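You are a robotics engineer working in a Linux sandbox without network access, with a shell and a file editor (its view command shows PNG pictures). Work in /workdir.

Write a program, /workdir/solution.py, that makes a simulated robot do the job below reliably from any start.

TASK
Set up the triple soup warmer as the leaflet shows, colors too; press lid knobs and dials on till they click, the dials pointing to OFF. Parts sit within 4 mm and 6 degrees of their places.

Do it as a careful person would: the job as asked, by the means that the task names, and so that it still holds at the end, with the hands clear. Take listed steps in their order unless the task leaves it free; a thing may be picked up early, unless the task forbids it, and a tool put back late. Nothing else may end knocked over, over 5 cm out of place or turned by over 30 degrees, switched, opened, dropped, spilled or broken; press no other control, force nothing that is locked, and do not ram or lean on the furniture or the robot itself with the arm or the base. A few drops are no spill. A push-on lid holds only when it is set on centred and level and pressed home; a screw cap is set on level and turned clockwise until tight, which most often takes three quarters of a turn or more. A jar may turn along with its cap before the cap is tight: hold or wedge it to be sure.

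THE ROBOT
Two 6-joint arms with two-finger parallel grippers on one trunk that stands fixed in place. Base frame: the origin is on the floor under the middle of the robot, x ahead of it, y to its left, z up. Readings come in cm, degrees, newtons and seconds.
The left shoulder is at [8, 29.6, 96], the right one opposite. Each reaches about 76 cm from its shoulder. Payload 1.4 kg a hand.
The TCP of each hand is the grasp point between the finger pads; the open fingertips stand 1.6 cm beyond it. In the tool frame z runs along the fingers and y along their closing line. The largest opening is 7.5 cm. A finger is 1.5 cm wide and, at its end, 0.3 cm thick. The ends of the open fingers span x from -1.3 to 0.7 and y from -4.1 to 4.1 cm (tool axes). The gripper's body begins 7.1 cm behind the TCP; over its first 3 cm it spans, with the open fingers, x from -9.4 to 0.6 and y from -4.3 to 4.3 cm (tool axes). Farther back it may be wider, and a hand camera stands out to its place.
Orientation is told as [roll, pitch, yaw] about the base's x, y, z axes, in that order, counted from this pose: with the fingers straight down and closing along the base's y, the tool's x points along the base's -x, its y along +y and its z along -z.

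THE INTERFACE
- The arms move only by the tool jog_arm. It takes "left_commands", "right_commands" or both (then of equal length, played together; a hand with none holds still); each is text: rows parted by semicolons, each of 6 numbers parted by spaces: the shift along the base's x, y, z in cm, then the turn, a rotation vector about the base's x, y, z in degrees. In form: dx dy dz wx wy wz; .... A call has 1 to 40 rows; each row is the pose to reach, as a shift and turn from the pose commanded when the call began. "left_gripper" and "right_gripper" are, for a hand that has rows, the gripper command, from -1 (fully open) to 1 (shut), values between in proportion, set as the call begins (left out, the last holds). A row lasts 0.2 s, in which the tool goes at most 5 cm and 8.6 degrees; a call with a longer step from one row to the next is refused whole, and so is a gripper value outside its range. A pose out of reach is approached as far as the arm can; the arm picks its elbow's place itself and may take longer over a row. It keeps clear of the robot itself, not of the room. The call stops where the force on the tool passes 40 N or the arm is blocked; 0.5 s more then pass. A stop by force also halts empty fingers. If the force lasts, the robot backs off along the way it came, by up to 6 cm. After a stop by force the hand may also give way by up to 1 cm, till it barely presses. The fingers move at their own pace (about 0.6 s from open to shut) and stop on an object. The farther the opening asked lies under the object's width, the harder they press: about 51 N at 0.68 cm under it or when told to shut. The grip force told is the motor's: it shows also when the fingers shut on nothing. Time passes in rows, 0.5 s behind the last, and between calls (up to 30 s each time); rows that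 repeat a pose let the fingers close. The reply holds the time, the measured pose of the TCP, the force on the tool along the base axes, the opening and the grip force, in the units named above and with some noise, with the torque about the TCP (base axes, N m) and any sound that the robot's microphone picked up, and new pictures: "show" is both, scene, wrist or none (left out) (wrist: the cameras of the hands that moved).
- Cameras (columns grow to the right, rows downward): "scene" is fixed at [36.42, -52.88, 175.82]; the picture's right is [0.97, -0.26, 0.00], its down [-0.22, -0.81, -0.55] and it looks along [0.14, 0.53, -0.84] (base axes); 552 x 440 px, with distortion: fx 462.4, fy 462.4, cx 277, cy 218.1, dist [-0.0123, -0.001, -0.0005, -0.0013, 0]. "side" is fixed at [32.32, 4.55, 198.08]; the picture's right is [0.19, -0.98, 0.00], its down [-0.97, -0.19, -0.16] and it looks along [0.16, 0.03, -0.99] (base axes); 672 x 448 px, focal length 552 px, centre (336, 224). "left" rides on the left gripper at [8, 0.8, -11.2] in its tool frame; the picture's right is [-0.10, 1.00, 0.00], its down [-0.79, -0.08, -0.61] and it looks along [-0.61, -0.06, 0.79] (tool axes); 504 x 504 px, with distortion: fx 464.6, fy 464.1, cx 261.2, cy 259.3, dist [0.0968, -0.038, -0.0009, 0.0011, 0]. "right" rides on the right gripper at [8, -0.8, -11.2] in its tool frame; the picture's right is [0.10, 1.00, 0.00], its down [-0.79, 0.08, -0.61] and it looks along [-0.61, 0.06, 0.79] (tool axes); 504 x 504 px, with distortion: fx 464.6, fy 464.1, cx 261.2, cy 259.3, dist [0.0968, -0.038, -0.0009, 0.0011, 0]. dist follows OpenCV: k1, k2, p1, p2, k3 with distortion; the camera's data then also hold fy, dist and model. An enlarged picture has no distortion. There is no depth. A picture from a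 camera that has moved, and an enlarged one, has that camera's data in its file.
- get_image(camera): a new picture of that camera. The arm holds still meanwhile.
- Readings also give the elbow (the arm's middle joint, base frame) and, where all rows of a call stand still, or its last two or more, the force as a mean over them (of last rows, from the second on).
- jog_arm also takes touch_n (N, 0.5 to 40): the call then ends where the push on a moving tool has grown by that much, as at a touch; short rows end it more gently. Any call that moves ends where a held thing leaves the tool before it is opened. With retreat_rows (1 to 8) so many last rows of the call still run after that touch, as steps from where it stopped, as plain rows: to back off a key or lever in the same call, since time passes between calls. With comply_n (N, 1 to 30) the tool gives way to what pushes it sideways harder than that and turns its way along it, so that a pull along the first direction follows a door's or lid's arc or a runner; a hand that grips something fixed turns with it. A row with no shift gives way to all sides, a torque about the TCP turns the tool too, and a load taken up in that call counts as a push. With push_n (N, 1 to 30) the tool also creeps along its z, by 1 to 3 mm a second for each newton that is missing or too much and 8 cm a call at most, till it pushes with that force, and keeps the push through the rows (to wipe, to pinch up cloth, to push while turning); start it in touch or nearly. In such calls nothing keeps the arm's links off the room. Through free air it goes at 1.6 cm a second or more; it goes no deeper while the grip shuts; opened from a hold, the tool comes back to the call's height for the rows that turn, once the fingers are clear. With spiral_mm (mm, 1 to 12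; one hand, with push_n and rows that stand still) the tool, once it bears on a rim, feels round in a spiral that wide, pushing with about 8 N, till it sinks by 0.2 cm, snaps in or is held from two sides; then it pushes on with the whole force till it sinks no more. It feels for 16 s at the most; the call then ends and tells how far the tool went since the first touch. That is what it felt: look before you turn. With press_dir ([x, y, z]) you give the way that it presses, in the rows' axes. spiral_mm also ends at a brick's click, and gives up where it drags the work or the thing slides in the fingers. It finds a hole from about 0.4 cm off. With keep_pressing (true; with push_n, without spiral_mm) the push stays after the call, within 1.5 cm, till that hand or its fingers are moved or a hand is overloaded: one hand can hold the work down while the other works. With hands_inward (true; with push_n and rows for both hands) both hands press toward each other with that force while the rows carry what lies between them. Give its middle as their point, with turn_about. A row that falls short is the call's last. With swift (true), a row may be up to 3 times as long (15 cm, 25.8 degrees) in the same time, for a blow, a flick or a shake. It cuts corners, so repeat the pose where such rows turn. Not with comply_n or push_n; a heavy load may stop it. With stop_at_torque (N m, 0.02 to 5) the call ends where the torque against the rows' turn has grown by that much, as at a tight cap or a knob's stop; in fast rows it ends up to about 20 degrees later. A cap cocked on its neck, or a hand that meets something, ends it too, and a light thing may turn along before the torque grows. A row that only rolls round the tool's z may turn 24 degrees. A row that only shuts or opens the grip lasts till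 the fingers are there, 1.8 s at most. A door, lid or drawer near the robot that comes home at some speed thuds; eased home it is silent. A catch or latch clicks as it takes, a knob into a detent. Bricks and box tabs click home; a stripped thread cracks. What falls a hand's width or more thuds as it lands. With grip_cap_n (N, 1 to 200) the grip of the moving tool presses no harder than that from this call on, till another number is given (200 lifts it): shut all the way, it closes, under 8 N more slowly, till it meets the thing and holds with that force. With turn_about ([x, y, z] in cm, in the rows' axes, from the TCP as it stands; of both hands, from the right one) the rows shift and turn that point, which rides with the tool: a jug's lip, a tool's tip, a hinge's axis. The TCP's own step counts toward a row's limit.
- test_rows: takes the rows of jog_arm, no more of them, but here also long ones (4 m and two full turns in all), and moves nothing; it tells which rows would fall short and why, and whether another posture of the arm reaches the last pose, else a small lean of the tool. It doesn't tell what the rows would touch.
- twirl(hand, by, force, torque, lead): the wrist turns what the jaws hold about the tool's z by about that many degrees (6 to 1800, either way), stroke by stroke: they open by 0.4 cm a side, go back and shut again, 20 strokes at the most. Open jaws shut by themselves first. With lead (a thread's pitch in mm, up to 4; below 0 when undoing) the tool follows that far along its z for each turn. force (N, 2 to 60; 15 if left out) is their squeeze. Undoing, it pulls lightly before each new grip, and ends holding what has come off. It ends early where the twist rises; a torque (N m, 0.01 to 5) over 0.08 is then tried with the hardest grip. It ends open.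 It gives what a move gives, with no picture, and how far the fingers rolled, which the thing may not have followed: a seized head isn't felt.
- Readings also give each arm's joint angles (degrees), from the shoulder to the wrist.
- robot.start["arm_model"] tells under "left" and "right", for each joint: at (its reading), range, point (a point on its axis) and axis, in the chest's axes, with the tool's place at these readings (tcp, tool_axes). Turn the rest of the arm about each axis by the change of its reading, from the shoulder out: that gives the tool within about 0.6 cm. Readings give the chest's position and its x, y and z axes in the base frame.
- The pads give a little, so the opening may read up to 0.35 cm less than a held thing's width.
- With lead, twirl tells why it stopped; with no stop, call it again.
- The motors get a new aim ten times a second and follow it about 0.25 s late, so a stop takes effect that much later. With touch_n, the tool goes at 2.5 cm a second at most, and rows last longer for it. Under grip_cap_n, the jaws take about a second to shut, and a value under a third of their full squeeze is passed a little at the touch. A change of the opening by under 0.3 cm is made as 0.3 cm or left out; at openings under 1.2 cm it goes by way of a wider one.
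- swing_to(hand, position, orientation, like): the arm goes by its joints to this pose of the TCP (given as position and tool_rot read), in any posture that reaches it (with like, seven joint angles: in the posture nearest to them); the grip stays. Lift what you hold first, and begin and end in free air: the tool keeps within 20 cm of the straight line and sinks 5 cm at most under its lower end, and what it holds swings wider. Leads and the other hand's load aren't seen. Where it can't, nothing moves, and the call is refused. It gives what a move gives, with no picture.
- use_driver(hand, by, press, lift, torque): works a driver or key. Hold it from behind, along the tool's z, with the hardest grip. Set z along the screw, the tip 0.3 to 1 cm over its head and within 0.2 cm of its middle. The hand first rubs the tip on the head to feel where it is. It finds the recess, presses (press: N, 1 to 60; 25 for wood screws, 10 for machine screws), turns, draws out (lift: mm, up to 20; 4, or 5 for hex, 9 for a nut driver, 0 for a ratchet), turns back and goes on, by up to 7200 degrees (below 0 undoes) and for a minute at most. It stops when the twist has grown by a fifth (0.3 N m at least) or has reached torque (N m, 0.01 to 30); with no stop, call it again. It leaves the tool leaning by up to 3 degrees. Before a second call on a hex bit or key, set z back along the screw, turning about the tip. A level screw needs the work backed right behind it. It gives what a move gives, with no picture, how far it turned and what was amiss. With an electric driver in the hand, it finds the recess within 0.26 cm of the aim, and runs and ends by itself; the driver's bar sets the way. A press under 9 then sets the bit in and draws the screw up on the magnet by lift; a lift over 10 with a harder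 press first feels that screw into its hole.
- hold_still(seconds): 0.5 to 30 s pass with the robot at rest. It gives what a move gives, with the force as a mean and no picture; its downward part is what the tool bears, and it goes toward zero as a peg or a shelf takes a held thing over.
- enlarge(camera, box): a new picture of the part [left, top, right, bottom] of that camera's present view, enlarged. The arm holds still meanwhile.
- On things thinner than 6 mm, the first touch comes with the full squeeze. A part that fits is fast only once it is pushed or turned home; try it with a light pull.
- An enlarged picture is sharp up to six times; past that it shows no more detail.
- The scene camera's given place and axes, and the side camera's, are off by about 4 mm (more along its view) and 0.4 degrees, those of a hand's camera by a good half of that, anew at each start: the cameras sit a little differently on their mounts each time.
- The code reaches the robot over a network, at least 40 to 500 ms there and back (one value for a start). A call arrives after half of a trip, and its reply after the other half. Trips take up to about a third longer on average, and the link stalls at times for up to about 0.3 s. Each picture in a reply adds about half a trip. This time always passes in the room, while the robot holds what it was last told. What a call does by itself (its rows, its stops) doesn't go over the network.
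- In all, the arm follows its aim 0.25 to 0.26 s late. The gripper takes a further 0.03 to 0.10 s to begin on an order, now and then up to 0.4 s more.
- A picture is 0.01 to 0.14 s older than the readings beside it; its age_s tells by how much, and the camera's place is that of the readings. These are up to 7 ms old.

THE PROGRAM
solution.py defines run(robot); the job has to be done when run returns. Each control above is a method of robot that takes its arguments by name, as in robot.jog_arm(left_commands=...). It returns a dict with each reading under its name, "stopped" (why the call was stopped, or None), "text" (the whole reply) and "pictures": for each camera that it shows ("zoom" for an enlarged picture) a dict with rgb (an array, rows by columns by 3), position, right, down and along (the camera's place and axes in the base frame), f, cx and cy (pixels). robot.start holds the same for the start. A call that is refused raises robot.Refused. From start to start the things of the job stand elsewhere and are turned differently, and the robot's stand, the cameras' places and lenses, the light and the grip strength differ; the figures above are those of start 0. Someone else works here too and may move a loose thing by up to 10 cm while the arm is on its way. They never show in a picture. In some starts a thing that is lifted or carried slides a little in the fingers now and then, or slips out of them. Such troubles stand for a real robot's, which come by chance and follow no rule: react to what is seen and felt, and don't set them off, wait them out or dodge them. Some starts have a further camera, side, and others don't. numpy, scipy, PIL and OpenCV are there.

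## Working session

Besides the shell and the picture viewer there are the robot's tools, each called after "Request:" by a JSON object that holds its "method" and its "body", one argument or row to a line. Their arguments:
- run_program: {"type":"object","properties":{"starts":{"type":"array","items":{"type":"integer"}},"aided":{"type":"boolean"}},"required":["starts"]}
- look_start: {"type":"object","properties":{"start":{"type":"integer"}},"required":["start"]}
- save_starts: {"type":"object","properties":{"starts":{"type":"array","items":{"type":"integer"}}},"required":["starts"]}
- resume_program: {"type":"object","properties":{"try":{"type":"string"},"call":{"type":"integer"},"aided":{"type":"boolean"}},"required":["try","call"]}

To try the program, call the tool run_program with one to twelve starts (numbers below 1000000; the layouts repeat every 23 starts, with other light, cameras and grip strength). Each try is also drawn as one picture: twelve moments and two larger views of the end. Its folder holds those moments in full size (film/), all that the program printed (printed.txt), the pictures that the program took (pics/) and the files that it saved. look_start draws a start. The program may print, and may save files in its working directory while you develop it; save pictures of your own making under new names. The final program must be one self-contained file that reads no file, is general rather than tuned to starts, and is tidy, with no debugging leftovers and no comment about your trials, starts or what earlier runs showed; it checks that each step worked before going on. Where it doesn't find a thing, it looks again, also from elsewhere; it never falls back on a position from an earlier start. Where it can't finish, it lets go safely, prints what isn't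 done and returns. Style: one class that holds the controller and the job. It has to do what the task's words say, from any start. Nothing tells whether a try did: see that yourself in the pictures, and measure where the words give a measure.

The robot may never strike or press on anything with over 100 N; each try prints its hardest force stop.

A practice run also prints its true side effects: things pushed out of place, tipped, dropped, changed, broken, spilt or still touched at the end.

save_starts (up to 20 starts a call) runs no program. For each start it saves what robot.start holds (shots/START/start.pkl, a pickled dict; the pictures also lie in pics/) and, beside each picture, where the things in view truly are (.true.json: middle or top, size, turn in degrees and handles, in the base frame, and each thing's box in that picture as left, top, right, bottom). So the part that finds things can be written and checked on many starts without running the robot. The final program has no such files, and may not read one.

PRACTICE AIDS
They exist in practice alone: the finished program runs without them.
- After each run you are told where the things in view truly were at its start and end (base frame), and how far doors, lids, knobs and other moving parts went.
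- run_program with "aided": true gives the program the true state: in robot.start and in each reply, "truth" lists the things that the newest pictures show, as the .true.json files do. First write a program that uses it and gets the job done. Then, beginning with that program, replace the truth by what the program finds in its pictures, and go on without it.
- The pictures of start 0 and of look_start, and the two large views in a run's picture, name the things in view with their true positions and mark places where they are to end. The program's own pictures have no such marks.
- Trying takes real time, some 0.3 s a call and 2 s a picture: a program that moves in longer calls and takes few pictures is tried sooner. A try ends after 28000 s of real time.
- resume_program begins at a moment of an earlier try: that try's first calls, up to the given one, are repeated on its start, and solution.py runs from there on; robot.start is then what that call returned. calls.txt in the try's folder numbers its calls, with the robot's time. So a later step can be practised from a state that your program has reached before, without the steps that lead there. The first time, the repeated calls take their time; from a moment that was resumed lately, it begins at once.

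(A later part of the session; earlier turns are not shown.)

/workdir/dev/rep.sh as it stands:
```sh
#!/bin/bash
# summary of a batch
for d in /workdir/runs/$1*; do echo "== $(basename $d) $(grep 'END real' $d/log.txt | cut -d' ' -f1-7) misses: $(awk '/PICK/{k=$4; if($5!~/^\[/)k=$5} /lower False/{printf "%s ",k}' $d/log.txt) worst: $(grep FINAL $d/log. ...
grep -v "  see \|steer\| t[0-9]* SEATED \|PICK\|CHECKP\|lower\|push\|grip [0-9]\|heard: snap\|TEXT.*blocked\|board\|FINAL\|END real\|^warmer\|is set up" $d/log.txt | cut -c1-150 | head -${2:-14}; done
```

```bash
cd /workdir; dev/rep.sh 029 40 | grep -v "NOT SEATED\|REVIEW" | sed 's/np.float64//g' | cut -c1-140
```

```text
== 029_start84 101 t212 END real 330 cpu 42 misses:  worst: dial red 0.01
Not done: the left marker, the middle marker, the right marker, the left rest, the middle rest, the right rest, the cup, the left crock, the
== 029_start85 145 t280 END real 407 cpu 95 misses:  worst: dial red 0.01
27 t58 DROPPING dial 18 38 [54.49 3.42 84.45 | 0.0 -0.1 -22.6]
dropped on purpose
28 t59 MISHAP in carry_out
29 t60 SEARCH dial [55.89 11.45 84.61 | -0.1 -0.2 -14.6] tries 1
36 t73 LOCATE dial [55.89 11.45 75.  ] 14 ['scene', 'side', 'left', 'right'] cpu 14
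      CAND 1.51 [54.45 3.19 77.60 | -0.1 -0.2 -0.1] lean 0 [(47, 0.69), (53, 0.86), (47, 0.62), (51, 0.69)]
      CAND 0.77 [54.48 3.19 79.29 | 2.5 -172.8 3.8] lean 172 [(34, 0.66), (38, 0.46), (32, 0.55), (34, 0.65)]
      CAND 0.21 [54.81 3.63 78.09 | 80.7 34.5 -110.8] lean 72 [(23, 0.63), (24, 0.48), (20, 0.07)]
43 t98 LOCATE dial [54.44  3.16 78.41] 3 ['scene', 'side', 'left', 'right'] cpu 10
      CAND 2.15 [54.43 3.19 77.62 | -0.0 -0.1 -0.0] lean 0 [(82, 0.75), (81, 0.88), (47, 0.69), (89, 0.82)]
      CAND 0.90 [54.50 3.24 79.22 | 1.7 -171.9 5.7] lean 171 [(57, 0.61), (66, 0.47), (29, 0.44), (54, 0.72)]
      CAND 0.34 [53.78 2.51 78.72 | -41.7 102.1 33.2] lean 108 [(40, 0.59), (39, 0.28), (20, 0.44), (28, 0.3)]
43 t98 FOUND dial [54.43 3.19 77.62 | -0.0 -0.1 -22.5] lean 0 pointer True tints []
Not done: the left marker, the middle marker, the right marker, the left rest, the middle rest, the right rest, the cup, the left crock, the
== 029_start86 359 t804 END real 1153 cpu 241 misses:  worst: crock cream 0.27
83 t182 FAKE MOVE lid [48.67 -26.63 74.80 | 0.1 0.0 0.0]
83 t182    to [47.39 -31.22 74.80 | -0.0 0.0 0.0]
the lid isn't where it was
153 t337 MISHAP in carry_out
154 t344 SEARCH lid [47.29 -31.25 74.80 | 0.0 0.0 0.2] tries 0.09999999999999998
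161 t358 LOCATE lid [ 47.28 -31.26  75.  ] 14 ['scene', 'side', 'right'] cpu 8
      CAND 3.49 [48.62 -26.68 74.84 | 0.1 0.2 -0.1] lean 0 [(164, 0.83), (324, 0.85), (299, 0.94)]
      CAND 2.26 [48.39 -26.52 76.85 | 141.8 108.7 -0.2] lean 179 [(141, 0.88), (161, 0.83), (223, 0.77)]
      CAND 0.62 [47.26 -26.89 78.17 | -12.8 148.9 3.8] lean 149 [(136, 0.77), (218, 0.06), (227, 0.4)]
166 t378 LOCATE lid [ 48.66 -26.68  75.68] 3 ['scene', 'side', 'right'] cpu 6
      CAND 3.54 [48.62 -26.68 74.84 | 0.1 0.1 -0.0] lean 0 [(272, 0.83), (251, 0.79), (307, 0.97)]
      CAND 1.91 [48.38 -26.62 76.85 | 143.4 106.4 -0.0] lean 179 [(219, 0.55), (251, 0.63), (208, 0.85)]
      CAND 0.89 [47.58 -27.27 77.57 | -35.1 149.7 11.6] lean 153 [(71, 0.94), (167, 0.21), (92, 0.62)]
166 t378 FOUND lid [48.62 -26.68 74.84 | 0.1 0.1 -0.0] lean 0 pointer False tints []
204 t454 FAKE MOVE knob [51.29 -8.88 74.76 | -0.4 0.5 -0.1]
204 t454    to [59.44 -9.38 74.70 | -0.2 0.5 -0.1]
the knob isn't where it was
207 t464 MISHAP in carry_out
208 t469 SEARCH knob [59.44 -9.38 74.70 | -0.2 0.5 -0.1] tries 0.09999999999999998
216 t486 LOCATE knob [59.44 -9.36 75.  ] 14 ['scene', 'side', 'left', 'right'] cpu 60
      CAND 1.30 [51.18 -8.78 74.76 | -0.4 1.9 -71.8] lean 2 [(30, 0.8), (27, 0.91), (24, 0.92), (35, 0.81)]
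      CAND 0.70 [52.11 -8.58 74.87 | 36.6 6.8 -154.3] lean 27 [(26, 0.82), (26, 0.71), (22, 0.19), (29, 0.63)]
      CAND 0.23 [50.40 -9.92 76.16 | -39.4 85.1 35.6] lean 92 [(41, 0.54), (35, 0.04), (47, 0.48)]
221 t526 LOCATE knob [51.27 -8.78 75.61] 3 ['scene', 'side', 'right'] cpu 5
      CAND 1.48 [51.23 -8.81 74.77 | -0.0 0.5 0.0] lean 1 [(61, 0.85), (64, 0.84), (46, 0.76)]
      CAND 0.58 [50.88 -9.06 78.84 | 0.7 172.7 7.6] lean 171 [(84, 0.54), (78, 0.44), (52, 0.45)]
      CAND 0.10 [50.29 -9.43 75.86 | -26.7 84.6 23.0] lean 88 [(54, 0.19), (53, 0.16), (32, 0.62)]
221 t526 FOUND knob [51.23 -8.81 74.77 | -0.0 0.5 0.0] lean 1 pointer False tints []
238 t536 FAKE MOVE knob [51.23 -13.62 74.78 | -0.1 0.6 -0.2]
238 t536    to [55.79 -16.37 74.76 | -0.1 0.4 -0.2]
the knob isn't where it was
264 t619 MISHAP in carry_out
265 t624 SEARCH knob [55.79 -16.37 74.75 | -0.0 0.4 -0.2] tries 0.09999999999999998
272 t637 LOCATE knob [ 55.79 -16.36  75.  ] 14 ['scene', 'side', 'right'] cpu 9
== 029_start87 208 t431 END real 614 cpu 217 misses:  worst: crock red 0.22
18 t29 FAKE MOVE cup [48.65 53.07 74.79 | -0.1 -0.2 -0.6]
18 t29    to [50.74 48.46 74.80 | 0.0 -0.0 -0.6]
the cup isn't where it was
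24 t44 MISHAP in carry_out
25 t50 SEARCH cup [50.35 48.88 74.75 | -0.4 1.0 0.5] tries 0.09999999999999998
34 t65 LOCATE cup [50.33 48.85 75.  ] 14 ['scene', 'side', 'right', 'left'] cpu 18
      CAND 2.16 [48.86 52.98 74.83 | -0.1 -0.1 -0.1] lean 0 [(128, 0.76), (135, 0.71), (160, 0.49), (151, 0.63)]
      CAND 1.60 [48.91 52.95 82.85 | -1.0 -179.7 -0.0] lean 180 [(90, 0.62), (88, 0.71), (117, 0.46), (124, 0.59)]
      CAND 0.47 [46.78 54.29 74.86 | 5.2 8.7 -0.1] lean 10 [(117, 0.6), (117, 0.51), (116, 0.05), (99, 0.28)]
40 t95 LOCATE cup [48.89 53.   78.81] 3 ['scene', 'side', 'right', 'left'] cpu 12
      CAND 3.20 [48.89 52.99 74.83 | -0.0 0.0 0.0] lean 0 [(212, 0.77), (210, 0.87), (247, 0.61), (140, 0.73)]
      CAND 2.06 [49.00 52.79 82.85 | 1.1 -180.0 -0.1] lean 180 [(159, 0.6), (96, 0.94), (133, 0.66), (90, 0.47)]
      CAND -0.16 [46.89 51.81 76.98 | -19.4 95.5 25.2] lean 96 [(183, 0.22), (187, 0.18), (169, 0.18), (102, 0.31)]
40 t95 FOUND cup [48.89 52.99 74.83 | -0.0 0.0 0.0] lean 0 pointer False tints []
81 t179 DROPPING red crock 19 40 [61.17 47.67 84.66 | -1.0 -0.4 -24.6]
dropped on purpose
82 t181 MISHAP in carry_out
83 t183 SEARCH red crock [65.50 39.79 87.29 | 1.3 -4.0 -34.0] tries 1
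90 t193 LOCATE red crock [65.5  39.79 75.  ] 14 ['scene', 'side', 'left', 'right'] cpu 84
      CAND 2.63 [61.36 46.55 81.02 | 35.1 42.4 -117.9] lean 45 [(258, 0.68), (374, 0.55), (230, 0.74), (329, 0.6)]
      CAND -0.15 [58.96 36.79 90.53 | -80.7 113.0 40.0] lean 132 [(182, 0.16), (217, 0.31), (146, 0.18), (74, 0.2)]
      CAND -0.24 [61.30 34.99 85.81 | -72.7 57.7 82.9] lean 83 [(239, 0.57), (167, 0.02), (239, 0.03), (119, 0.11)]
97 t233 LOCATE red crock [60.66 43.39 84.22] 3 ['scene', 'side', 'left', 'right'] cpu 26
      CAND 3.10 [61.48 46.35 80.99 | 38.2 36.0 -105.0] lean 45 [(355, 0.73), (406, 0.61), (236, 0.66), (396, 0.67)]
      CAND 0.23 [60.25 41.30 86.30 | -81.7 115.7 40.0] lean 135 [(347, 0.3), (352, 0.3), (208, 0.29), (229, 0.24)]
      CAND -0.71 [61.68 45.01 87.52 | 144.6 65.4 -37.2] lean 149 [(283, 0.06), (315, 0.33), (138, 0.1), (325, 0.0)]
97 t233 FOUND red crock [61.48 46.35 80.99 | 38.2 36.0 -105.0] lean 45 pointer False tints [0.51 0.54 0.49 0.17]
Not done: the left dial, the middle dial, the right dial, the left marker, the middle marker, the right marker, the left rest, the middle re
== 029_start88 103 t189 END real 277 cpu 70 misses:  worst: cup cream 0.10
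28 t54 DROPPING cup 27 42 [72.55 21.30 85.97 | 0.3 -0.3 -39.5]
dropped on purpose
29 t55 MISHAP in carry_out
30 t57 SEARCH cup [73.71 15.32 86.24 | 0.7 -2.1 -44.1] tries 1
37 t70 LOCATE cup [73.71 15.32 75.  ] 14 ['scene', 'side', 'left', 'right'] cpu 20
      CAND 2.00 [73.01 21.19 73.99 | 0.3 0.7 -1.2] lean 1 [(115, 0.82), (103, 0.61), (88, 0.61), (79, 0.73)]
      CAND 1.37 [73.08 21.18 81.94 | -0.7 -179.9 0.0] lean 180 [(74, 0.83), (57, 0.45), (50, 0.71), (47, 0.55)]
      CAND -0.08 [72.60 22.62 83.49 | 74.7 56.8 -79.3] lean 84 [(98, 0.27), (115, 0.03), (73, 0.54), (137, 0.14)]
44 t100 LOCATE cup [73.09 21.19 77.97] 3 ['scene', 'side', 'left', 'right'] cpu 12
      CAND 2.20 [73.07 21.14 74.00 | 0.0 0.2 0.2] lean 0 [(176, 0.77), (153, 0.64), (93, 0.49), (141, 0.68)]
      CAND 1.88 [73.06 21.13 81.98 | 0.6 179.7 -1.0] lean 179 [(80, 0.9), (93, 0.61), (48, 0.71), (84, 0.68)]
      CAND 0.01 [71.96 22.83 76.27 | 45.7 85.1 -39.9] lean 94 [(92, 0.48), (111, 0.03)]
44 t100 FOUND cup [73.07 21.14 74.00 | 0.0 0.2 0.2] lean 0 pointer False tints []
Not done: the left dial, the middle dial, the right dial, the left marker, the middle marker, the right marker, the left rest, the middle re
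== 029_start89 272 t633 END real 852 cpu 166 misses:  worst: crock red 0.24
18 t33 FAKE MOVE crock [63.03 51.52 74.81 | 0.0 0.0 -5.7]
18 t33    to [57.24 49.12 74.80 | 0.0 -0.0 -5.7]
the cream crock isn't where it was
22 t50 MISHAP in carry_out
23 t57 SEARCH cream crock [57.10 49.02 74.80 | -0.0 -0.0 -5.7] tries 0.09999999999999998
32 t74 LOCATE cream crock [57.13 49.02 75.  ] 14 ['scene', 'side', 'right', 'left'] cpu 20
      CAND 4.23 [62.94 51.43 74.82 | 0.0 0.1 -0.1] lean 0 [(344, 0.91), (363, 0.74), (248, 0.64), (303, 0.77)]
      CAND 0.44 [62.98 51.44 82.26 | 0.2 -179.9 0.3] lean 180 [(230, 0.4), (250, 0.35), (130, 0.23), (204, 0.26)]
      CAND -0.34 [68.22 46.50 79.62 | -87.1 37.8 115.2] lean 76 [(349, 0.56), (256, 0.02), (187, 0.03), (263, 0.01)]
38 t107 LOCATE cream crock [62.97 51.43 79.37] 3 ['scene', 'side', 'right', 'left'] cpu 15
      CAND 4.52 [62.96 51.44 74.83 | 0.1 0.1 -0.2] lean 0 [(265, 0.91), (275, 0.75), (414, 0.77), (318, 0.8)]
      CAND 0.42 [63.11 51.31 82.25 | -2.5 179.9 -1.2] lean 179 [(348, 0.31), (316, 0.26), (208, 0.26), (212, 0.4)]
      CAND -0.68 [57.86 49.32 78.63 | -19.6 78.2 23.5] lean 80 [(128, 0.0), (146, 0.03), (166, 0.04), (140, 0.29)]
38 t107 FOUND cream crock [62.96 51.44 74.83 | 0.1 0.1 -0.2] lean 0 pointer False tints [0.03 0.06 0.07 0.02]
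114 t297 DROPPING lid 25 33 [64.35 3.43 87.38 | 0.6 -0.4 5.0]
dropped on purpose
115 t298 MISHAP in carry_out
116 t301 SEARCH lid [64.33 4.63 88.25 | 1.3 -1.8 5.0] tries 1
123 t316 LOCATE lid [64.33  4.63 75.  ] 14 ['scene', 'side', 'left', 'right'] cpu 16
      CAND 1.55 [64.11 3.78 82.52 | -4.9 -5.4 -58.5] lean 7 [(275, 0.5), (324, 0.45), (256, 0.49), (257, 0.5)]
      CAND -0.02 [64.04 3.84 85.04 | 134.6 104.7 -12.6] lean 168 [(182, 0.26), (246, 0.35), (212, 0.18), (202, 0.18)]
      CAND -0.30 [65.39 3.04 84.28 | 74.0 151.3 -11.4] lean 166 [(121, 0.03), (154, 0.16), (96, 0.19), (119, 0.34)]
130 t346 LOCATE lid [64.1   3.85 83.36] 3 ['scene', 'side', 'left', 'right'] cpu 13
      CAND 2.36 [64.11 3.85 82.52 | -6.8 -2.2 -0.3] lean 7 [(389, 0.56), (463, 0.59), (256, 0.51), (378, 0.57)]
      CAND 1.11 [63.99 3.95 84.19 | 84.2 153.3 -6.9] lean 173 [(146, 0.56), (212, 0.63), (92, 0.25), (267, 0.37)]
      CAND -0.10 [63.17 3.73 85.30 | -33.9 143.5 11.0] lean 147 [(128, 0.47), (43, 0.02), (148, 0.07)]
130 t346 FOUND lid [64.11 3.85 82.52 | -6.8 -2.2 -0.3] lean 7 pointer False tints []
Not done: the left dial, the middle dial, the right dial, the left marker, the middle marker, the right marker, the left rest, the middle re
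== 029_start90 104 t206 END real 306 cpu 42 misses:  worst: dial cream 0.02
Not done: the left marker, the middle marker, the right marker, the left rest, the middle rest, the right rest, the cup, the left crock, the
== 029_start91 246 t543 END real 731 cpu 231 misses:  worst: dial cream 0.02
18 t28 FAKE MOVE dial [47.19 -8.94 74.80 | -0.0 -0.0 24.4]
18 t28    to [57.67 -8.44 74.80 | -0.0 0.0 24.4]
the dial isn't where it was
22 t44 MISHAP in carry_out
23 t48 SEARCH dial [57.54 -8.40 74.80 | 0.0 0.0 24.4] tries 0.09999999999999998
31 t61 LOCATE dial [57.54 -8.45 75.  ] 14 ['scene', 'side', 'left', 'right'] cpu 13
      CAND 1.36 [47.05 -8.84 74.81 | -0.2 0.2 -0.0] lean 0 [(48, 0.74), (51, 0.79), (46, 0.92)]
      CAND 0.64 [47.02 -8.77 76.42 | -0.1 175.6 -10.7] lean 172 [(32, 0.71), (39, 0.54), (30, 0.61)]
      CAND 0.13 [47.89 -9.50 76.32 | -120.6 43.5 91.9] lean 106 [(38, 0.45), (28, 0.35), (36, 0.17)]
36 t83 LOCATE dial [47.05 -8.87 75.62] 3 ['scene', 'side', 'right'] cpu 6
      CAND 1.60 [47.04 -8.83 74.83 | -0.2 0.1 0.0] lean 0 [(82, 0.77), (88, 0.82), (53, 0.79)]
      CAND 0.54 [47.01 -8.76 76.43 | -1.0 174.1 -11.2] lean 171 [(55, 0.62), (54, 0.5), (28, 0.4)]
      CAND 0.22 [47.99 -9.24 76.22 | -130.7 30.5 97.3] lean 107 [(63, 0.53), (35, 0.18), (20, 0.35)]
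36 t83 FOUND dial [47.04 -8.83 74.83 | -0.1 0.1 24.3] lean 0 pointer True tints []
41 t93 FAKE MOVE dial [46.98 -13.64 74.82 | -0.2 0.2 -40.6]
41 t93    to [55.84 -11.64 74.80 | -0.0 0.1 -40.6]
51 t123 DROPPING dial 28 36 [55.37 26.97 84.22 | 0.1 0.0 0.3]
dropped on purpose
52 t125 MISHAP in carry_out
53 t126 SEARCH dial [55.39 27.22 83.83 | -0.2 -0.4 -0.1] tries 2.1
60 t137 LOCATE dial [55.39 27.22 75.  ] 14 ['scene', 'side', 'left', 'right'] cpu 64
      CAND 1.19 [55.17 24.74 79.85 | 102.2 104.0 -32.4] lean 141 [(37, 0.71), (51, 0.62), (52, 0.68), (48, 0.74)]
      CAND 0.77 [55.37 23.73 78.49 | -33.2 28.5 107.2] lean 37 [(32, 0.48), (37, 0.52), (42, 0.61), (48, 0.6)]
      CAND 0.22 [54.76 23.97 78.92 | -18.8 100.0 12.9] lean 101 [(25, 0.47), (27, 0.34), (29, 0.36)]
67 t176 LOCATE dial [55.2  24.23 79.23] 3 ['scene', 'side', 'left', 'right'] cpu 13
      CAND 1.76 [55.18 24.76 79.85 | 102.3 103.5 -31.8] lean 141 [(70, 0.77), (65, 0.81), (48, 0.81), (63, 0.86)]
      CAND 0.76 [55.36 23.69 78.45 | -34.6 30.5 106.4] lean 39 [(55, 0.41), (56, 0.59), (28, 0.66), (41, 0.52)]
      CAND 0.56 [55.70 24.52 78.38 | 55.1 7.3 -129.8] lean 44 [(26, 0.58), (46, 0.59), (28, 0.38), (39, 0.39)]
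67 t176 FOUND dial [55.18 24.76 79.85 | 102.3 103.5 -31.8] lean 141 pointer False tints []
the fingers didn't come round the dial
80 t221 MISHAP in carry_out
== 029_start92 348 t686 END real 1007 cpu 271 misses:  worst: crock cream 0.24
80 t144 FAKE MOVE lid [48.87 -27.26 74.81 | 0.0 0.0 0.3]
80 t144    to [44.18 -28.58 74.80 | -0.0 0.0 0.3]
the lid isn't where it was
84 t153 MISHAP in carry_out
85 t157 SEARCH lid [44.20 -28.59 74.80 | 0.0 -0.0 0.8] tries 0.09999999999999998
93 t174 LOCATE lid [ 44.19 -28.59  75.  ] 14 ['scene', 'side', 'right'] cpu 9
      CAND 3.93 [48.80 -27.22 74.84 | -0.1 -0.2 0.0] lean 0 [(311, 0.92), (327, 0.9), (257, 0.91)]
      CAND 2.41 [48.28 -27.16 76.84 | 113.4 138.8 -0.3] lean 179 [(233, 0.9), (160, 0.85), (143, 0.79)]
      CAND 0.56 [48.17 -27.80 77.07 | -36.0 143.2 23.6] lean 145 [(110, 1.0), (36, 0.03), (31, -0.07)]
98 t193 LOCATE lid [ 48.83 -27.22  75.68] 3 ['scene', 'side', 'right'] cpu 7
      CAND 3.75 [48.79 -27.21 74.85 | 0.3 0.1 -0.0] lean 0 [(267, 0.92), (259, 0.86), (308, 0.92)]
      CAND 0.56 [48.09 -27.88 76.99 | -37.1 142.5 23.4] lean 144 [(169, 0.99), (161, -0.0), (57, -0.03)]
      CAND 0.38 [48.18 -26.30 77.14 | 84.7 109.1 -19.0] lean 137 [(169, 0.02), (134, 0.96), (106, 0.08)]
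98 t193 FOUND lid [48.79 -27.21 74.85 | 0.3 0.1 -0.0] lean 0 pointer False tints []
195 t367 FAKE MOVE knob [51.51 -9.43 74.79 | -0.3 0.2 -0.4]
195 t367    to [59.68 -9.98 74.78 | -0.1 0.1 -0.4]
the knob isn't where it was
198 t379 MISHAP in carry_out
199 t382 SEARCH knob [59.68 -9.98 74.78 | -0.1 0.1 -0.3] tries 0.09999999999999998
207 t396 LOCATE knob [59.68 -9.97 75.  ] 14 ['scene', 'side', 'left', 'right'] cpu 58
      CAND 1.47 [51.42 -9.37 74.78 | -1.0 0.4 -70.3] lean 1 [(32, 0.95), (29, 0.89), (28, 0.96), (34, 0.86)]
      CAND 0.84 [51.95 -8.69 74.96 | 30.9 10.7 -109.4] lean 28 [(29, 0.79), (39, 0.53), (28, 0.3), (35, 0.84)]
      CAND 0.32 [51.57 -9.60 78.19 | 0.2 -178.8 -13.0] lean 172 [(57, 0.52), (58, 0.35), (23, 0.33), (64, 0.25)]
212 t434 LOCATE knob [51.5  -9.35 75.63] 3 ['scene', 'side', 'right'] cpu 5
      CAND 1.42 [51.45 -9.37 74.78 | -0.3 0.4 0.0] lean 1 [(59, 0.82), (53, 0.91), (45, 0.71)]
      CAND 0.19 [51.50 -9.52 78.25 | -2.2 -178.6 -9.0] lean 174 [(88, 0.38), (90, 0.31), (54, 0.27)]
      CAND 0.17 [52.90 -8.30 76.00 | 81.9 22.8 -120.4] lean 67 [(78, 0.23), (70, 0.21), (44, 0.58)]
212 t434 FOUND knob [51.45 -9.37 74.78 | -0.3 0.4 0.0] lean 1 pointer False tints []
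229 t444 FAKE MOVE knob [51.43 -14.17 74.77 | -0.2 0.5 0.5]
229 t444    to [54.09 -23.88 74.78 | -0.0 0.3 0.5]
the knob isn't where it was
255 t512 MISHAP in carry_out
== 029_start93 197 t391 END real 566 cpu 140 misses:  worst: crock green 0.23
18 t28 FAKE MOVE cup [50.12 48.16 74.81 | -0.0 -0.1 -0.2]
18 t28    to [57.31 43.56 74.80 | -0.0 0.0 -0.2]
the cup isn't where it was
22 t39 MISHAP in carry_out
23 t44 SEARCH cup [57.32 43.48 74.80 | 0.0 -0.0 -0.1] tries 0.09999999999999998
32 t56 LOCATE cup [57.31 43.51 75.  ] 14 ['scene', 'side', 'right', 'left'] cpu 20
      CAND 1.95 [50.18 48.07 74.81 | -0.2 -0.1 -0.1] lean 0 [(132, 0.76), (124, 0.7), (127, 0.39), (157, 0.6)]
      CAND 1.40 [50.09 48.04 82.76 | 1.1 -179.9 -1.1] lean 179 [(96, 0.56), (72, 0.61), (93, 0.46), (103, 0.64)]
      CAND 0.27 [52.78 31.39 79.93 | -65.9 71.2 74.0] lean 88 [(113, -0.05), (89, 0.44), (121, -0.02), (123, 0.72)]
38 t87 LOCATE cup [50.21 48.1  78.79] 3 ['scene', 'side', 'right', 'left'] cpu 12
      CAND 3.20 [50.18 48.09 74.82 | -0.1 0.0 0.1] lean 0 [(220, 0.89), (216, 0.95), (247, 0.48), (143, 0.61)]
      CAND 2.43 [50.20 48.09 82.76 | 0.2 180.0 -0.1] lean 180 [(156, 0.83), (142, 0.94), (181, 0.45), (101, 0.55)]
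      CAND -0.02 [50.09 49.23 76.14 | 76.9 83.0 -60.5] lean 105 [(45, 0.39), (97, 0.49), (126, 0.02), (36, -0.22)]
38 t87 FOUND cup [50.18 48.09 74.82 | -0.1 0.0 0.1] lean 0 pointer False tints []
73 t164 DROPPING red crock 18 39 [60.05 46.57 84.44 | 0.8 0.2 -16.1]
dropped on purpose
74 t165 MISHAP in carry_out
75 t167 SEARCH red crock [64.60 39.01 86.71 | 1.9 -3.7 -22.7] tries 1
81 t176 LOCATE red crock [64.6  39.01 75.  ] 14 ['scene', 'side', 'right', 'left'] cpu 20
      CAND 2.70 [55.96 45.84 79.38 | 110.7 10.7 -130.2] lean 81 [(182, 0.72), (192, 0.58), (198, 0.63), (164, 0.81)]
      CAND 0.30 [55.86 26.98 82.32 | 123.5 6.0 -130.5] lean 87 [(116, 0.6), (259, 0.54), (481, 0.02), (29, 0.05)]
      CAND -0.08 [55.29 38.14 82.67 | 122.6 3.0 -128.8] lean 87 [(162, 0.58), (232, 0.22), (248, 0.1), (124, 0.03)]
87 t207 LOCATE red crock [51.56 44.96 80.1 ] 3 ['scene', 'side', 'right', 'left'] cpu 15
      CAND 3.67 [55.96 45.77 79.36 | 110.6 11.0 -130.5] lean 81 [(269, 0.78), (320, 0.78), (423, 0.57), (248, 0.7)]
      CAND -0.74 [56.54 43.83 80.17 | 111.9 12.4 -129.7] lean 82 [(243, 0.45), (304, -0.01), (418, -0.0), (224, -0.01)]
      CAND -0.82 [44.41 43.35 79.54 | -13.1 93.0 9.2] lean 94 [(252, 0.11), (204, 0.1), (162, 0.06), (129, 0.13)]
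87 t207 FOUND red crock [55.96 45.77 79.36 | 110.6 11.0 -130.5] lean 81 pointer False tints [0.36 0.26 0.28 0.42]
Not done: the left dial, the middle dial, the right dial, the left marker, the middle marker, the right marker, the left rest, the middle re
== 029_start94 107 t288 END real 335 cpu 163 misses:  worst: 
28 t55 DROPPING cup 27 39 [74.50 16.71 85.74 | 0.5 -1.4 -34.8]
dropped on purpose
29 t57 MISHAP in carry_out
30 t58 SEARCH cup [75.02 12.65 86.08 | 0.7 -2.9 -38.4] tries 1
37 t73 LOCATE cup [75.02 12.65 75.  ] 14 ['scene', 'side', 'left', 'right'] cpu 18
      CAND 1.20 [75.45 30.04 76.05 | 54.8 77.3 -54.8] lean 90 [(54, 0.83), (102, 0.86)]
      CAND 1.18 [78.16 22.58 76.05 | -83.2 58.7 83.6] lean 90 [(52, 0.82), (110, 0.84)]
      CAND -0.11 [72.16 7.62 82.53 | -65.8 63.5 49.6] lean 88 [(69, 0.0), (91, -0.03), (56, 0.76), (57, 0.07)]
44 t104 LOCATE cup [76.78 26.3  76.02] 3 ['scene', 'side', 'left', 'right'] cpu 8
      CAND 1.41 [75.42 30.01 76.06 | 54.8 77.3 -54.8] lean 90 [(87, 0.87), (163, 0.78), (26, 0.19)]
      CAND 1.35 [78.11 22.54 76.06 | -83.2 58.7 83.6] lean 90 [(75, 0.84), (187, 0.76), (27, 0.18)]
      CAND 0.11 [77.50 30.75 76.03 | 54.5 77.4 -54.6] lean 90 [(29, 0.65), (27, 0.19), (22, -0.0)]
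44 t104 FOUND cup [75.42 30.01 76.06 | 54.8 77.3 -54.8] lean 90 pointer False tints []
no hand can take the cup to its place
49 t116 MISHAP in advance
49 t116 SEARCH cup [75.40 30.01 76.05 | 54.7 77.3 -54.8] tries 3
55 t134 LOCATE cup [75.4  30.01 75.  ] 14 ['scene', 'side', 'left', 'right'] cpu 16
      CAND 1.51 [78.10 22.50 76.01 | -83.2 58.7 83.6] lean 90 [(50, 0.81), (120, 0.86), (40, 0.64)]
      CAND 1.34 [75.45 30.05 76.04 | 54.7 77.2 -55.2] lean 90 [(56, 0.71), (71, 0.88), (40, 0.7)]
      CAND -0.22 [66.50 21.60 81.60 | -13.9 0.3 0.4] lean 14 [(114, 0.01), (111, 0.04), (106, 0.09), (131, 0.57)]
62 t161 LOCATE cup [76.75 26.24 76.  ] 3 ['scene', 'side', 'left', 'right'] cpu 7
      CAND 1.47 [75.44 29.97 76.05 | 54.8 77.3 -54.8] lean 90 [(87, 0.86), (153, 0.77), (26, 0.36)]
      CAND 1.40 [78.10 22.49 76.05 | -83.2 58.7 83.6] lean 90 [(76, 0.84), (182, 0.74), (27, 0.31)]
      CAND 0.26 [73.21 30.56 80.95 | 62.2 76.1 -44.4] lean 95 [(156, 0.16), (122, 0.76), (90, 0.02)]
62 t161 FOUND cup [75.44 29.97 76.05 | 54.8 77.3 -54.8] lean 90 pointer False tints []
no hand can take the cup to its place
67 t173 MISHAP in advance
67 t173 SEARCH cup [75.43 29.97 76.04 | 54.7 77.3 -54.8] tries 5
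73 t191 LOCATE cup [75.43 29.97 75.  ] 14 ['scene', 'side', 'left', 'right'] cpu 16
      CAND 1.40 [78.09 22.47 76.02 | -83.2 58.9 83.4] lean 90 [(48, 0.78), (121, 0.84), (39, 0.57)]
      CAND 1.34 [75.46 30.01 76.04 | 54.9 77.0 -55.3] lean 90 [(55, 0.74), (71, 0.88), (39, 0.69)]
      CAND -0.20 [66.41 21.62 81.60 | -13.9 0.2 0.4] lean 14 [(116, 0.05), (117, 0.05), (108, 0.13), (127, 0.57)]
80 t218 LOCATE cup [76.75 26.21 76.  ] 3 ['scene', 'side', 'left', 'right'] cpu 7
      CAND 1.46 [75.45 29.95 76.03 | 54.9 77.3 -54.9] lean 90 [(87, 0.85), (152, 0.78), (25, 0.36)]
      CAND 1.41 [78.10 22.46 76.03 | -83.2 58.7 83.6] lean 90 [(76, 0.84), (181, 0.75), (24, 0.35)]
      CAND 0.02 [72.79 30.60 81.87 | 48.3 90.1 -59.6] lean 96 [(148, 0.14), (109, 0.66), (32, 0.13), (105, 0.02)]
== 029_start95 275 t615 END real 845 cpu 224 misses:  worst: lid red 0.28
18 t32 FAKE MOVE crock [63.68 50.82 74.81 | 0.1 0.0 -10.2]
18 t32    to [59.98 51.77 74.80 | 0.0 -0.0 -10.2]
the cream crock isn't where it was
22 t47 MISHAP in carry_out
23 t54 SEARCH cream crock [59.90 51.78 74.80 | -0.0 0.0 -10.0] tries 0.09999999999999998
32 t70 LOCATE cream crock [59.9 51.8 75. ] 14 ['scene', 'side', 'right', 'left'] cpu 21
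      CAND 4.54 [63.63 50.82 74.83 | 0.0 0.1 -0.0] lean 0 [(323, 0.84), (349, 0.81), (254, 0.79), (321, 0.8)]
      CAND 1.04 [63.09 51.24 82.27 | -0.1 -179.8 1.2] lean 179 [(113, 0.51), (234, 0.38), (86, 0.41), (151, 0.48)]
      CAND -0.40 [56.55 49.17 78.92 | 11.9 87.5 -11.8] lean 88 [(100, 0.06), (157, 0.13), (58, 0.28), (91, 0.16)]
38 t104 LOCATE cream crock [63.65 50.82 79.38] 3 ['scene', 'side', 'right', 'left'] cpu 16
      CAND 4.52 [63.64 50.82 74.83 | 0.0 0.1 -0.3] lean 0 [(250, 0.84), (277, 0.78), (412, 0.83), (323, 0.77)]
      CAND 1.11 [63.47 51.25 82.26 | 2.3 -179.5 0.7] lean 179 [(182, 0.45), (368, 0.33), (145, 0.53), (183, 0.4)]
      CAND -0.53 [61.51 49.01 75.39 | 0.3 2.6 0.3] lean 3 [(472, 0.03), (269, 0.06), (340, 0.47), (284, 0.14)]
38 t104 FOUND cream crock [63.64 50.82 74.83 | 0.0 0.1 -0.3] lean 0 pointer False tints [0.07 0.07 0.05 0.  ]
116 t287 DROPPING lid 16 34 [67.47 -14.41 87.18 | -0.6 -0.4 0.4]
dropped on purpose
117 t289 MISHAP in carry_out
118 t291 SEARCH lid [68.17 -6.53 88.20 | -0.2 -2.0 0.1] tries 1
125 t304 LOCATE lid [68.17 -6.53 75.  ] 14 ['scene', 'side', 'left', 'right'] cpu 69
      CAND 0.90 [69.07 -14.12 75.36 | 0.1 19.2 -2.7] lean 19 [(118, 0.31), (180, 0.61), (116, 0.27), (138, 0.53)]
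      CAND -0.10 [69.20 -14.14 76.99 | -153.1 -71.9 25.2] lean 161 [(127, 0.01), (176, 0.38), (100, 0.12), (193, 0.31)]
      CAND -0.38 [71.28 -0.19 84.17 | -174.2 0.6 41.1] lean 153 [(166, 0.08), (194, 0.03), (155, 0.54), (162, 0.06)]
132 t347 LOCATE lid [ 69.38 -14.13  76.14] 3 ['scene', 'side', 'left', 'right'] cpu 14
      CAND 1.48 [69.13 -14.11 75.38 | -0.0 19.1 -3.2] lean 19 [(186, 0.43), (281, 0.65), (185, 0.48), (130, 0.48)]
      CAND 0.20 [69.44 -14.23 77.13 | 155.5 -71.6 -26.6] lean 161 [(261, 0.19), (283, 0.44), (182, 0.12), (130, 0.38)]
      CAND -0.86 [70.01 -14.83 79.15 | 0.0 148.0 0.0] lean 148 [(218, 0.03), (323, 0.2), (199, 0.04), (171, 0.1)]
132 t347 FOUND lid [69.13 -14.11 75.38 | -0.0 19.1 -3.2] lean 19 pointer False tints []
Not done: the left dial, the middle dial, the right dial, the left marker, the middle marker, the right marker, the left rest, the middle re
```

```bash
cd /workdir; for d in runs/02[3-9]*; do printf "%s:%s " $(basename $d) $(grep -c "see side" $d/log.txt); done; echo; ls shots | head -50 | tr '\n' ' '; for d in shots/*; do ls $d/pics | grep -c "side.png"; done | tr '\n' ' '; grep -v "  see \|steer\|CHECKP\|SEATED" runs/029_start91/log.txt | sed -n '/^67 /,$p' | cut -c1-170 | head -70
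```

```text
023_start10:12 023_start11:12 023_start12:11 023_start13:12 023_start16:15 023_start17:24 023_start18:19 023_start19:15 023_start20:12 023_start21:13 023_start22:13 023_start4:13 024_start0: 025_start23:16 025_start24:13 025_start25:14 025_start26:10 025_start27:11 025_start28:12 025_start37:11 025_start38:12 025_start39:13 025_start40:15 025_start41:12 025_start44:14 026_start50:27 026_start51:43 026_start52:30 026_start53:22 026_start54:34 026_start55:24 026_start56:18 026_start57:27 027_start58:15 027_start59:25 027_start60:14 027_start61:19 027_start62:15 027_start63:14 027_start64:14 027_start65:13 027_start66:12 027_start67:19 027_start68:15 027_start69:11 028_start72:14 028_start73:19 028_start74:30 028_start75:17 028_start76:27 028_start77:38 028_start78:31 028_start79:17 028_start80:23 028_start81:18 028_start82:28 028_start83:18 029_start84:9 029_start85:12 029_start86:34 029_start87:28 029_start88:11 029_start89:28 029_start90:9 029_start91:22 029_start92:33 029_start93:20 029_start94:18 029_start95:28 
0 1 10 11 12 13 14 15 16 17 18 19 2 20 21 22 3 4 5 6 7 8 9 1 1 1 1 1 1 1 1 1 1 1 1 1 1 1 1 1 1 1 1 1 1 1 67 t176 LOCATE dial [55.2  24.23 79.23] 3 ['scene', 'side', 'left', 'right'] cpu 13
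      CAND 1.76 [55.18 24.76 79.85 | 102.3 103.5 -31.8] lean 141 [(70, 0.77), (65, 0.81), (48, 0.81), (63, 0.86)]
      CAND 0.76 [55.36 23.69 78.45 | -34.6 30.5 106.4] lean 39 [(55, 0.41), (56, 0.59), (28, 0.66), (41, 0.52)]
      CAND 0.56 [55.70 24.52 78.38 | 55.1 7.3 -129.8] lean 44 [(26, 0.58), (46, 0.59), (28, 0.38), (39, 0.39)]
67 t176 FOUND dial [55.18 24.76 79.85 | 102.3 103.5 -31.8] lean 141 pointer False tints []
67 t176 REVIEW
72 t193 PICK dial [55.18 24.76 79.85 | 102.3 103.5 -31.8] left cost 13.6 tilt 15 az -88->36 drop 0.1 to [45.09 45.24 77.13] RELAY lean 141->90
the fingers didn't come round the dial
80 t221 MISHAP in carry_out
81 t223 REVIEW
86 t228 PICK dial [55.30 24.65 79.85 | 108.7 99.0 -34.1] left cost 27.1 tilt 24 az -94->118 drop 0.1 to [46.91 44.78 77.21] RELAY lean 141->90
96 t259   grip 0 -> 2.92
106 t283   lower from [ 0.17 -0.02  0.56]
107 t284   lower True off [ 0.23  0.03 -0.03 -0.08 -0.53  0.01] F [ 1.1 -0.4  2.6]
108 t286   grip 4.6 -> 4.63
112 t287 PICK dial [55.88 -11.63 74.80 | -0.0 0.1 -40.6] right cost 8.2 tilt 30 az -1->40 drop 0.1 to [55.19  0.09 79.7 ] final lean 0->0
the dial isn't where it was
118 t306 MISHAP in carry_out
119 t310 SEARCH dial [55.88 -11.63 74.80 | -0.0 0.1 -40.6] tries 0.09999999999999998
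127 t322 LOCATE dial [ 55.88 -11.64  75.  ] 14 ['scene', 'side', 'left', 'right'] cpu 12
      CAND 1.34 [47.04 -13.64 74.83 | -0.1 0.2 -0.0] lean 0 [(39, 0.8), (52, 0.77), (49, 0.88)]
      CAND 0.51 [47.01 -13.55 76.40 | -1.2 175.6 -11.0] lean 172 [(32, 0.84), (28, 0.41), (30, 0.43)]
      CAND 0.19 [47.96 -13.94 76.19 | -115.6 22.0 115.4] lean 90 [(33, 0.47), (36, 0.39), (34, 0.16)]
132 t342 LOCATE dial [ 47.04 -13.66  75.64] 3 ['scene', 'side', 'right'] cpu 6
      CAND 1.56 [47.03 -13.65 74.83 | -0.3 -0.0 0.0] lean 0 [(83, 0.77), (88, 0.79), (53, 0.76)]
      CAND 0.62 [47.00 -13.54 76.41 | -1.3 174.4 -12.4] lean 170 [(52, 0.73), (56, 0.5), (28, 0.42)]
      CAND 0.32 [47.85 -13.87 75.84 | -136.6 18.7 98.3] lean 108 [(64, 0.54), (32, 0.4)]
132 t342 FOUND dial [47.03 -13.65 74.83 | -0.3 -0.1 -40.3] lean 0 pointer True tints []
132 t342 REVIEW
137 t353 PICK dial [47.03 -13.65 74.83 | -0.3 -0.1 -40.3] left cost 3.2 tilt 34 az -40->0 drop 0.1 to [54.89 27.4  79.69] final lean 0->0
143 t373   grip 0 -> 2.93
151 t389   lower from [-0.1  -0.08  1.38]
152 t390   lower True off [-0.04 -0.   -0.07 -0.12  0.31 -0.08] F [-0.4  0.9  0.2]
153 t393   push [ -0.  -0. -17.] 6 F [ 0.1 -0.2  1.3] off [ 0.02 -0.01  0.16]
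    TEXT 154 heard: snap
154 t397   push [ -0.  -0. -23.] 6 F [-0.7  0.1  3.4] off [ 0.   -0.01  0.09]
155 t398   grip 4.6 -> 4.63
158 t400 PICK dial [46.98 -18.44 74.83 | -0.0 0.3 69.5] right cost 5.3 tilt 36 az 69->0 drop 0.1 to [55.04  0.4  79.67] final lean 0->0
166 t418   grip 0 -> 2.93
177 t438   lower from [0.16 0.11 1.56]
179 t441   push [-0. -0. -4.] 1 F [-1.  -1.5  1.7] off [-0.04 -0.08 -0.18]
179 t441   lower True off [-0.04 -0.08 -0.18 -0.07  0.12 -0.12] F [-1.  -1.5  1.7]
    TEXT 180 heard: snap
180 t444   push [ -0.  -0. -17.] 6 F [-1.  -1.9  1. ] off [ 0.04 -0.02  0.09]
181 t445   grip 4.6 -> 4.63
184 t447 PICK dial [46.58 45.08 76.26 | -95.5 40.7 89.3] left cost 7.5 tilt 36 az 126->31 drop 0.1 to [44.61 51.92 76.66] RELAY lean 90->0
193 t472   grip 0 -> 2.81
202 t492   lower from [-0.19  0.04  0.44]
203 t494   lower True off [-0.1  -0.04 -0.12 -0.2   0.11  0.17] F [-0.7 -1.4  1.5]
204 t495   grip 4.6 -> 4.61
208 t497 PICK dial [45.14 52.26 74.76 | -0.1 -0.1 100.8] left cost 6.2 tilt 36 az 37->-64 drop 0.1 to [55.26 14.4  79.66] final lean 0->0
214 t507   grip 0 -> 2.84
223 t526   lower from [-0.03  0.09  1.56]
224 t527   lower True off [-0.02  0.03 -0.13 -0.02 -0.28 -0.03] F [0.1 0.3 0.6]
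225 t531   push [ -0.  -0. -17.] 6 F [ 1.8 -1.2  0.5] off [0.01 0.11 0.2 ]
    TEXT 226 heard: snap
226 t535   push [ -0.  -0. -23.] 6 F [-2.1  0.7 -0.9] off [-0.01  0.12  0.04]
227 t536   grip 4.6 -> 4.63
229 t538 REVIEW
Not done: the left marker, the middle marker, the right marker, the left rest, the middle rest, the right rest, the cup, the left crock, the middle crock, the right crock
246 t543 END real 731 cpu 231 joint offsets [array([-0.4 ,  1.31,  0.64,  2.34, -1.15,  1.09]), array([-0.02,  0.27,  0.19,  0.08,  0.74,  1.91])]
warmer [64.90 17.36 74.00 | -0.0 -0.0 0.4]
FINAL dial cream 0.02 [0.   0.01] z 3.62 lean 0.4 yaw -0.1
FINAL dial red 0.01 [0.01 0.  ] z 3.62 lean 0.3 yaw 1.2
FINAL dial green 0.01 [ 0.   -0.01] z 3.63 lean 0.1 yaw 0.1
```

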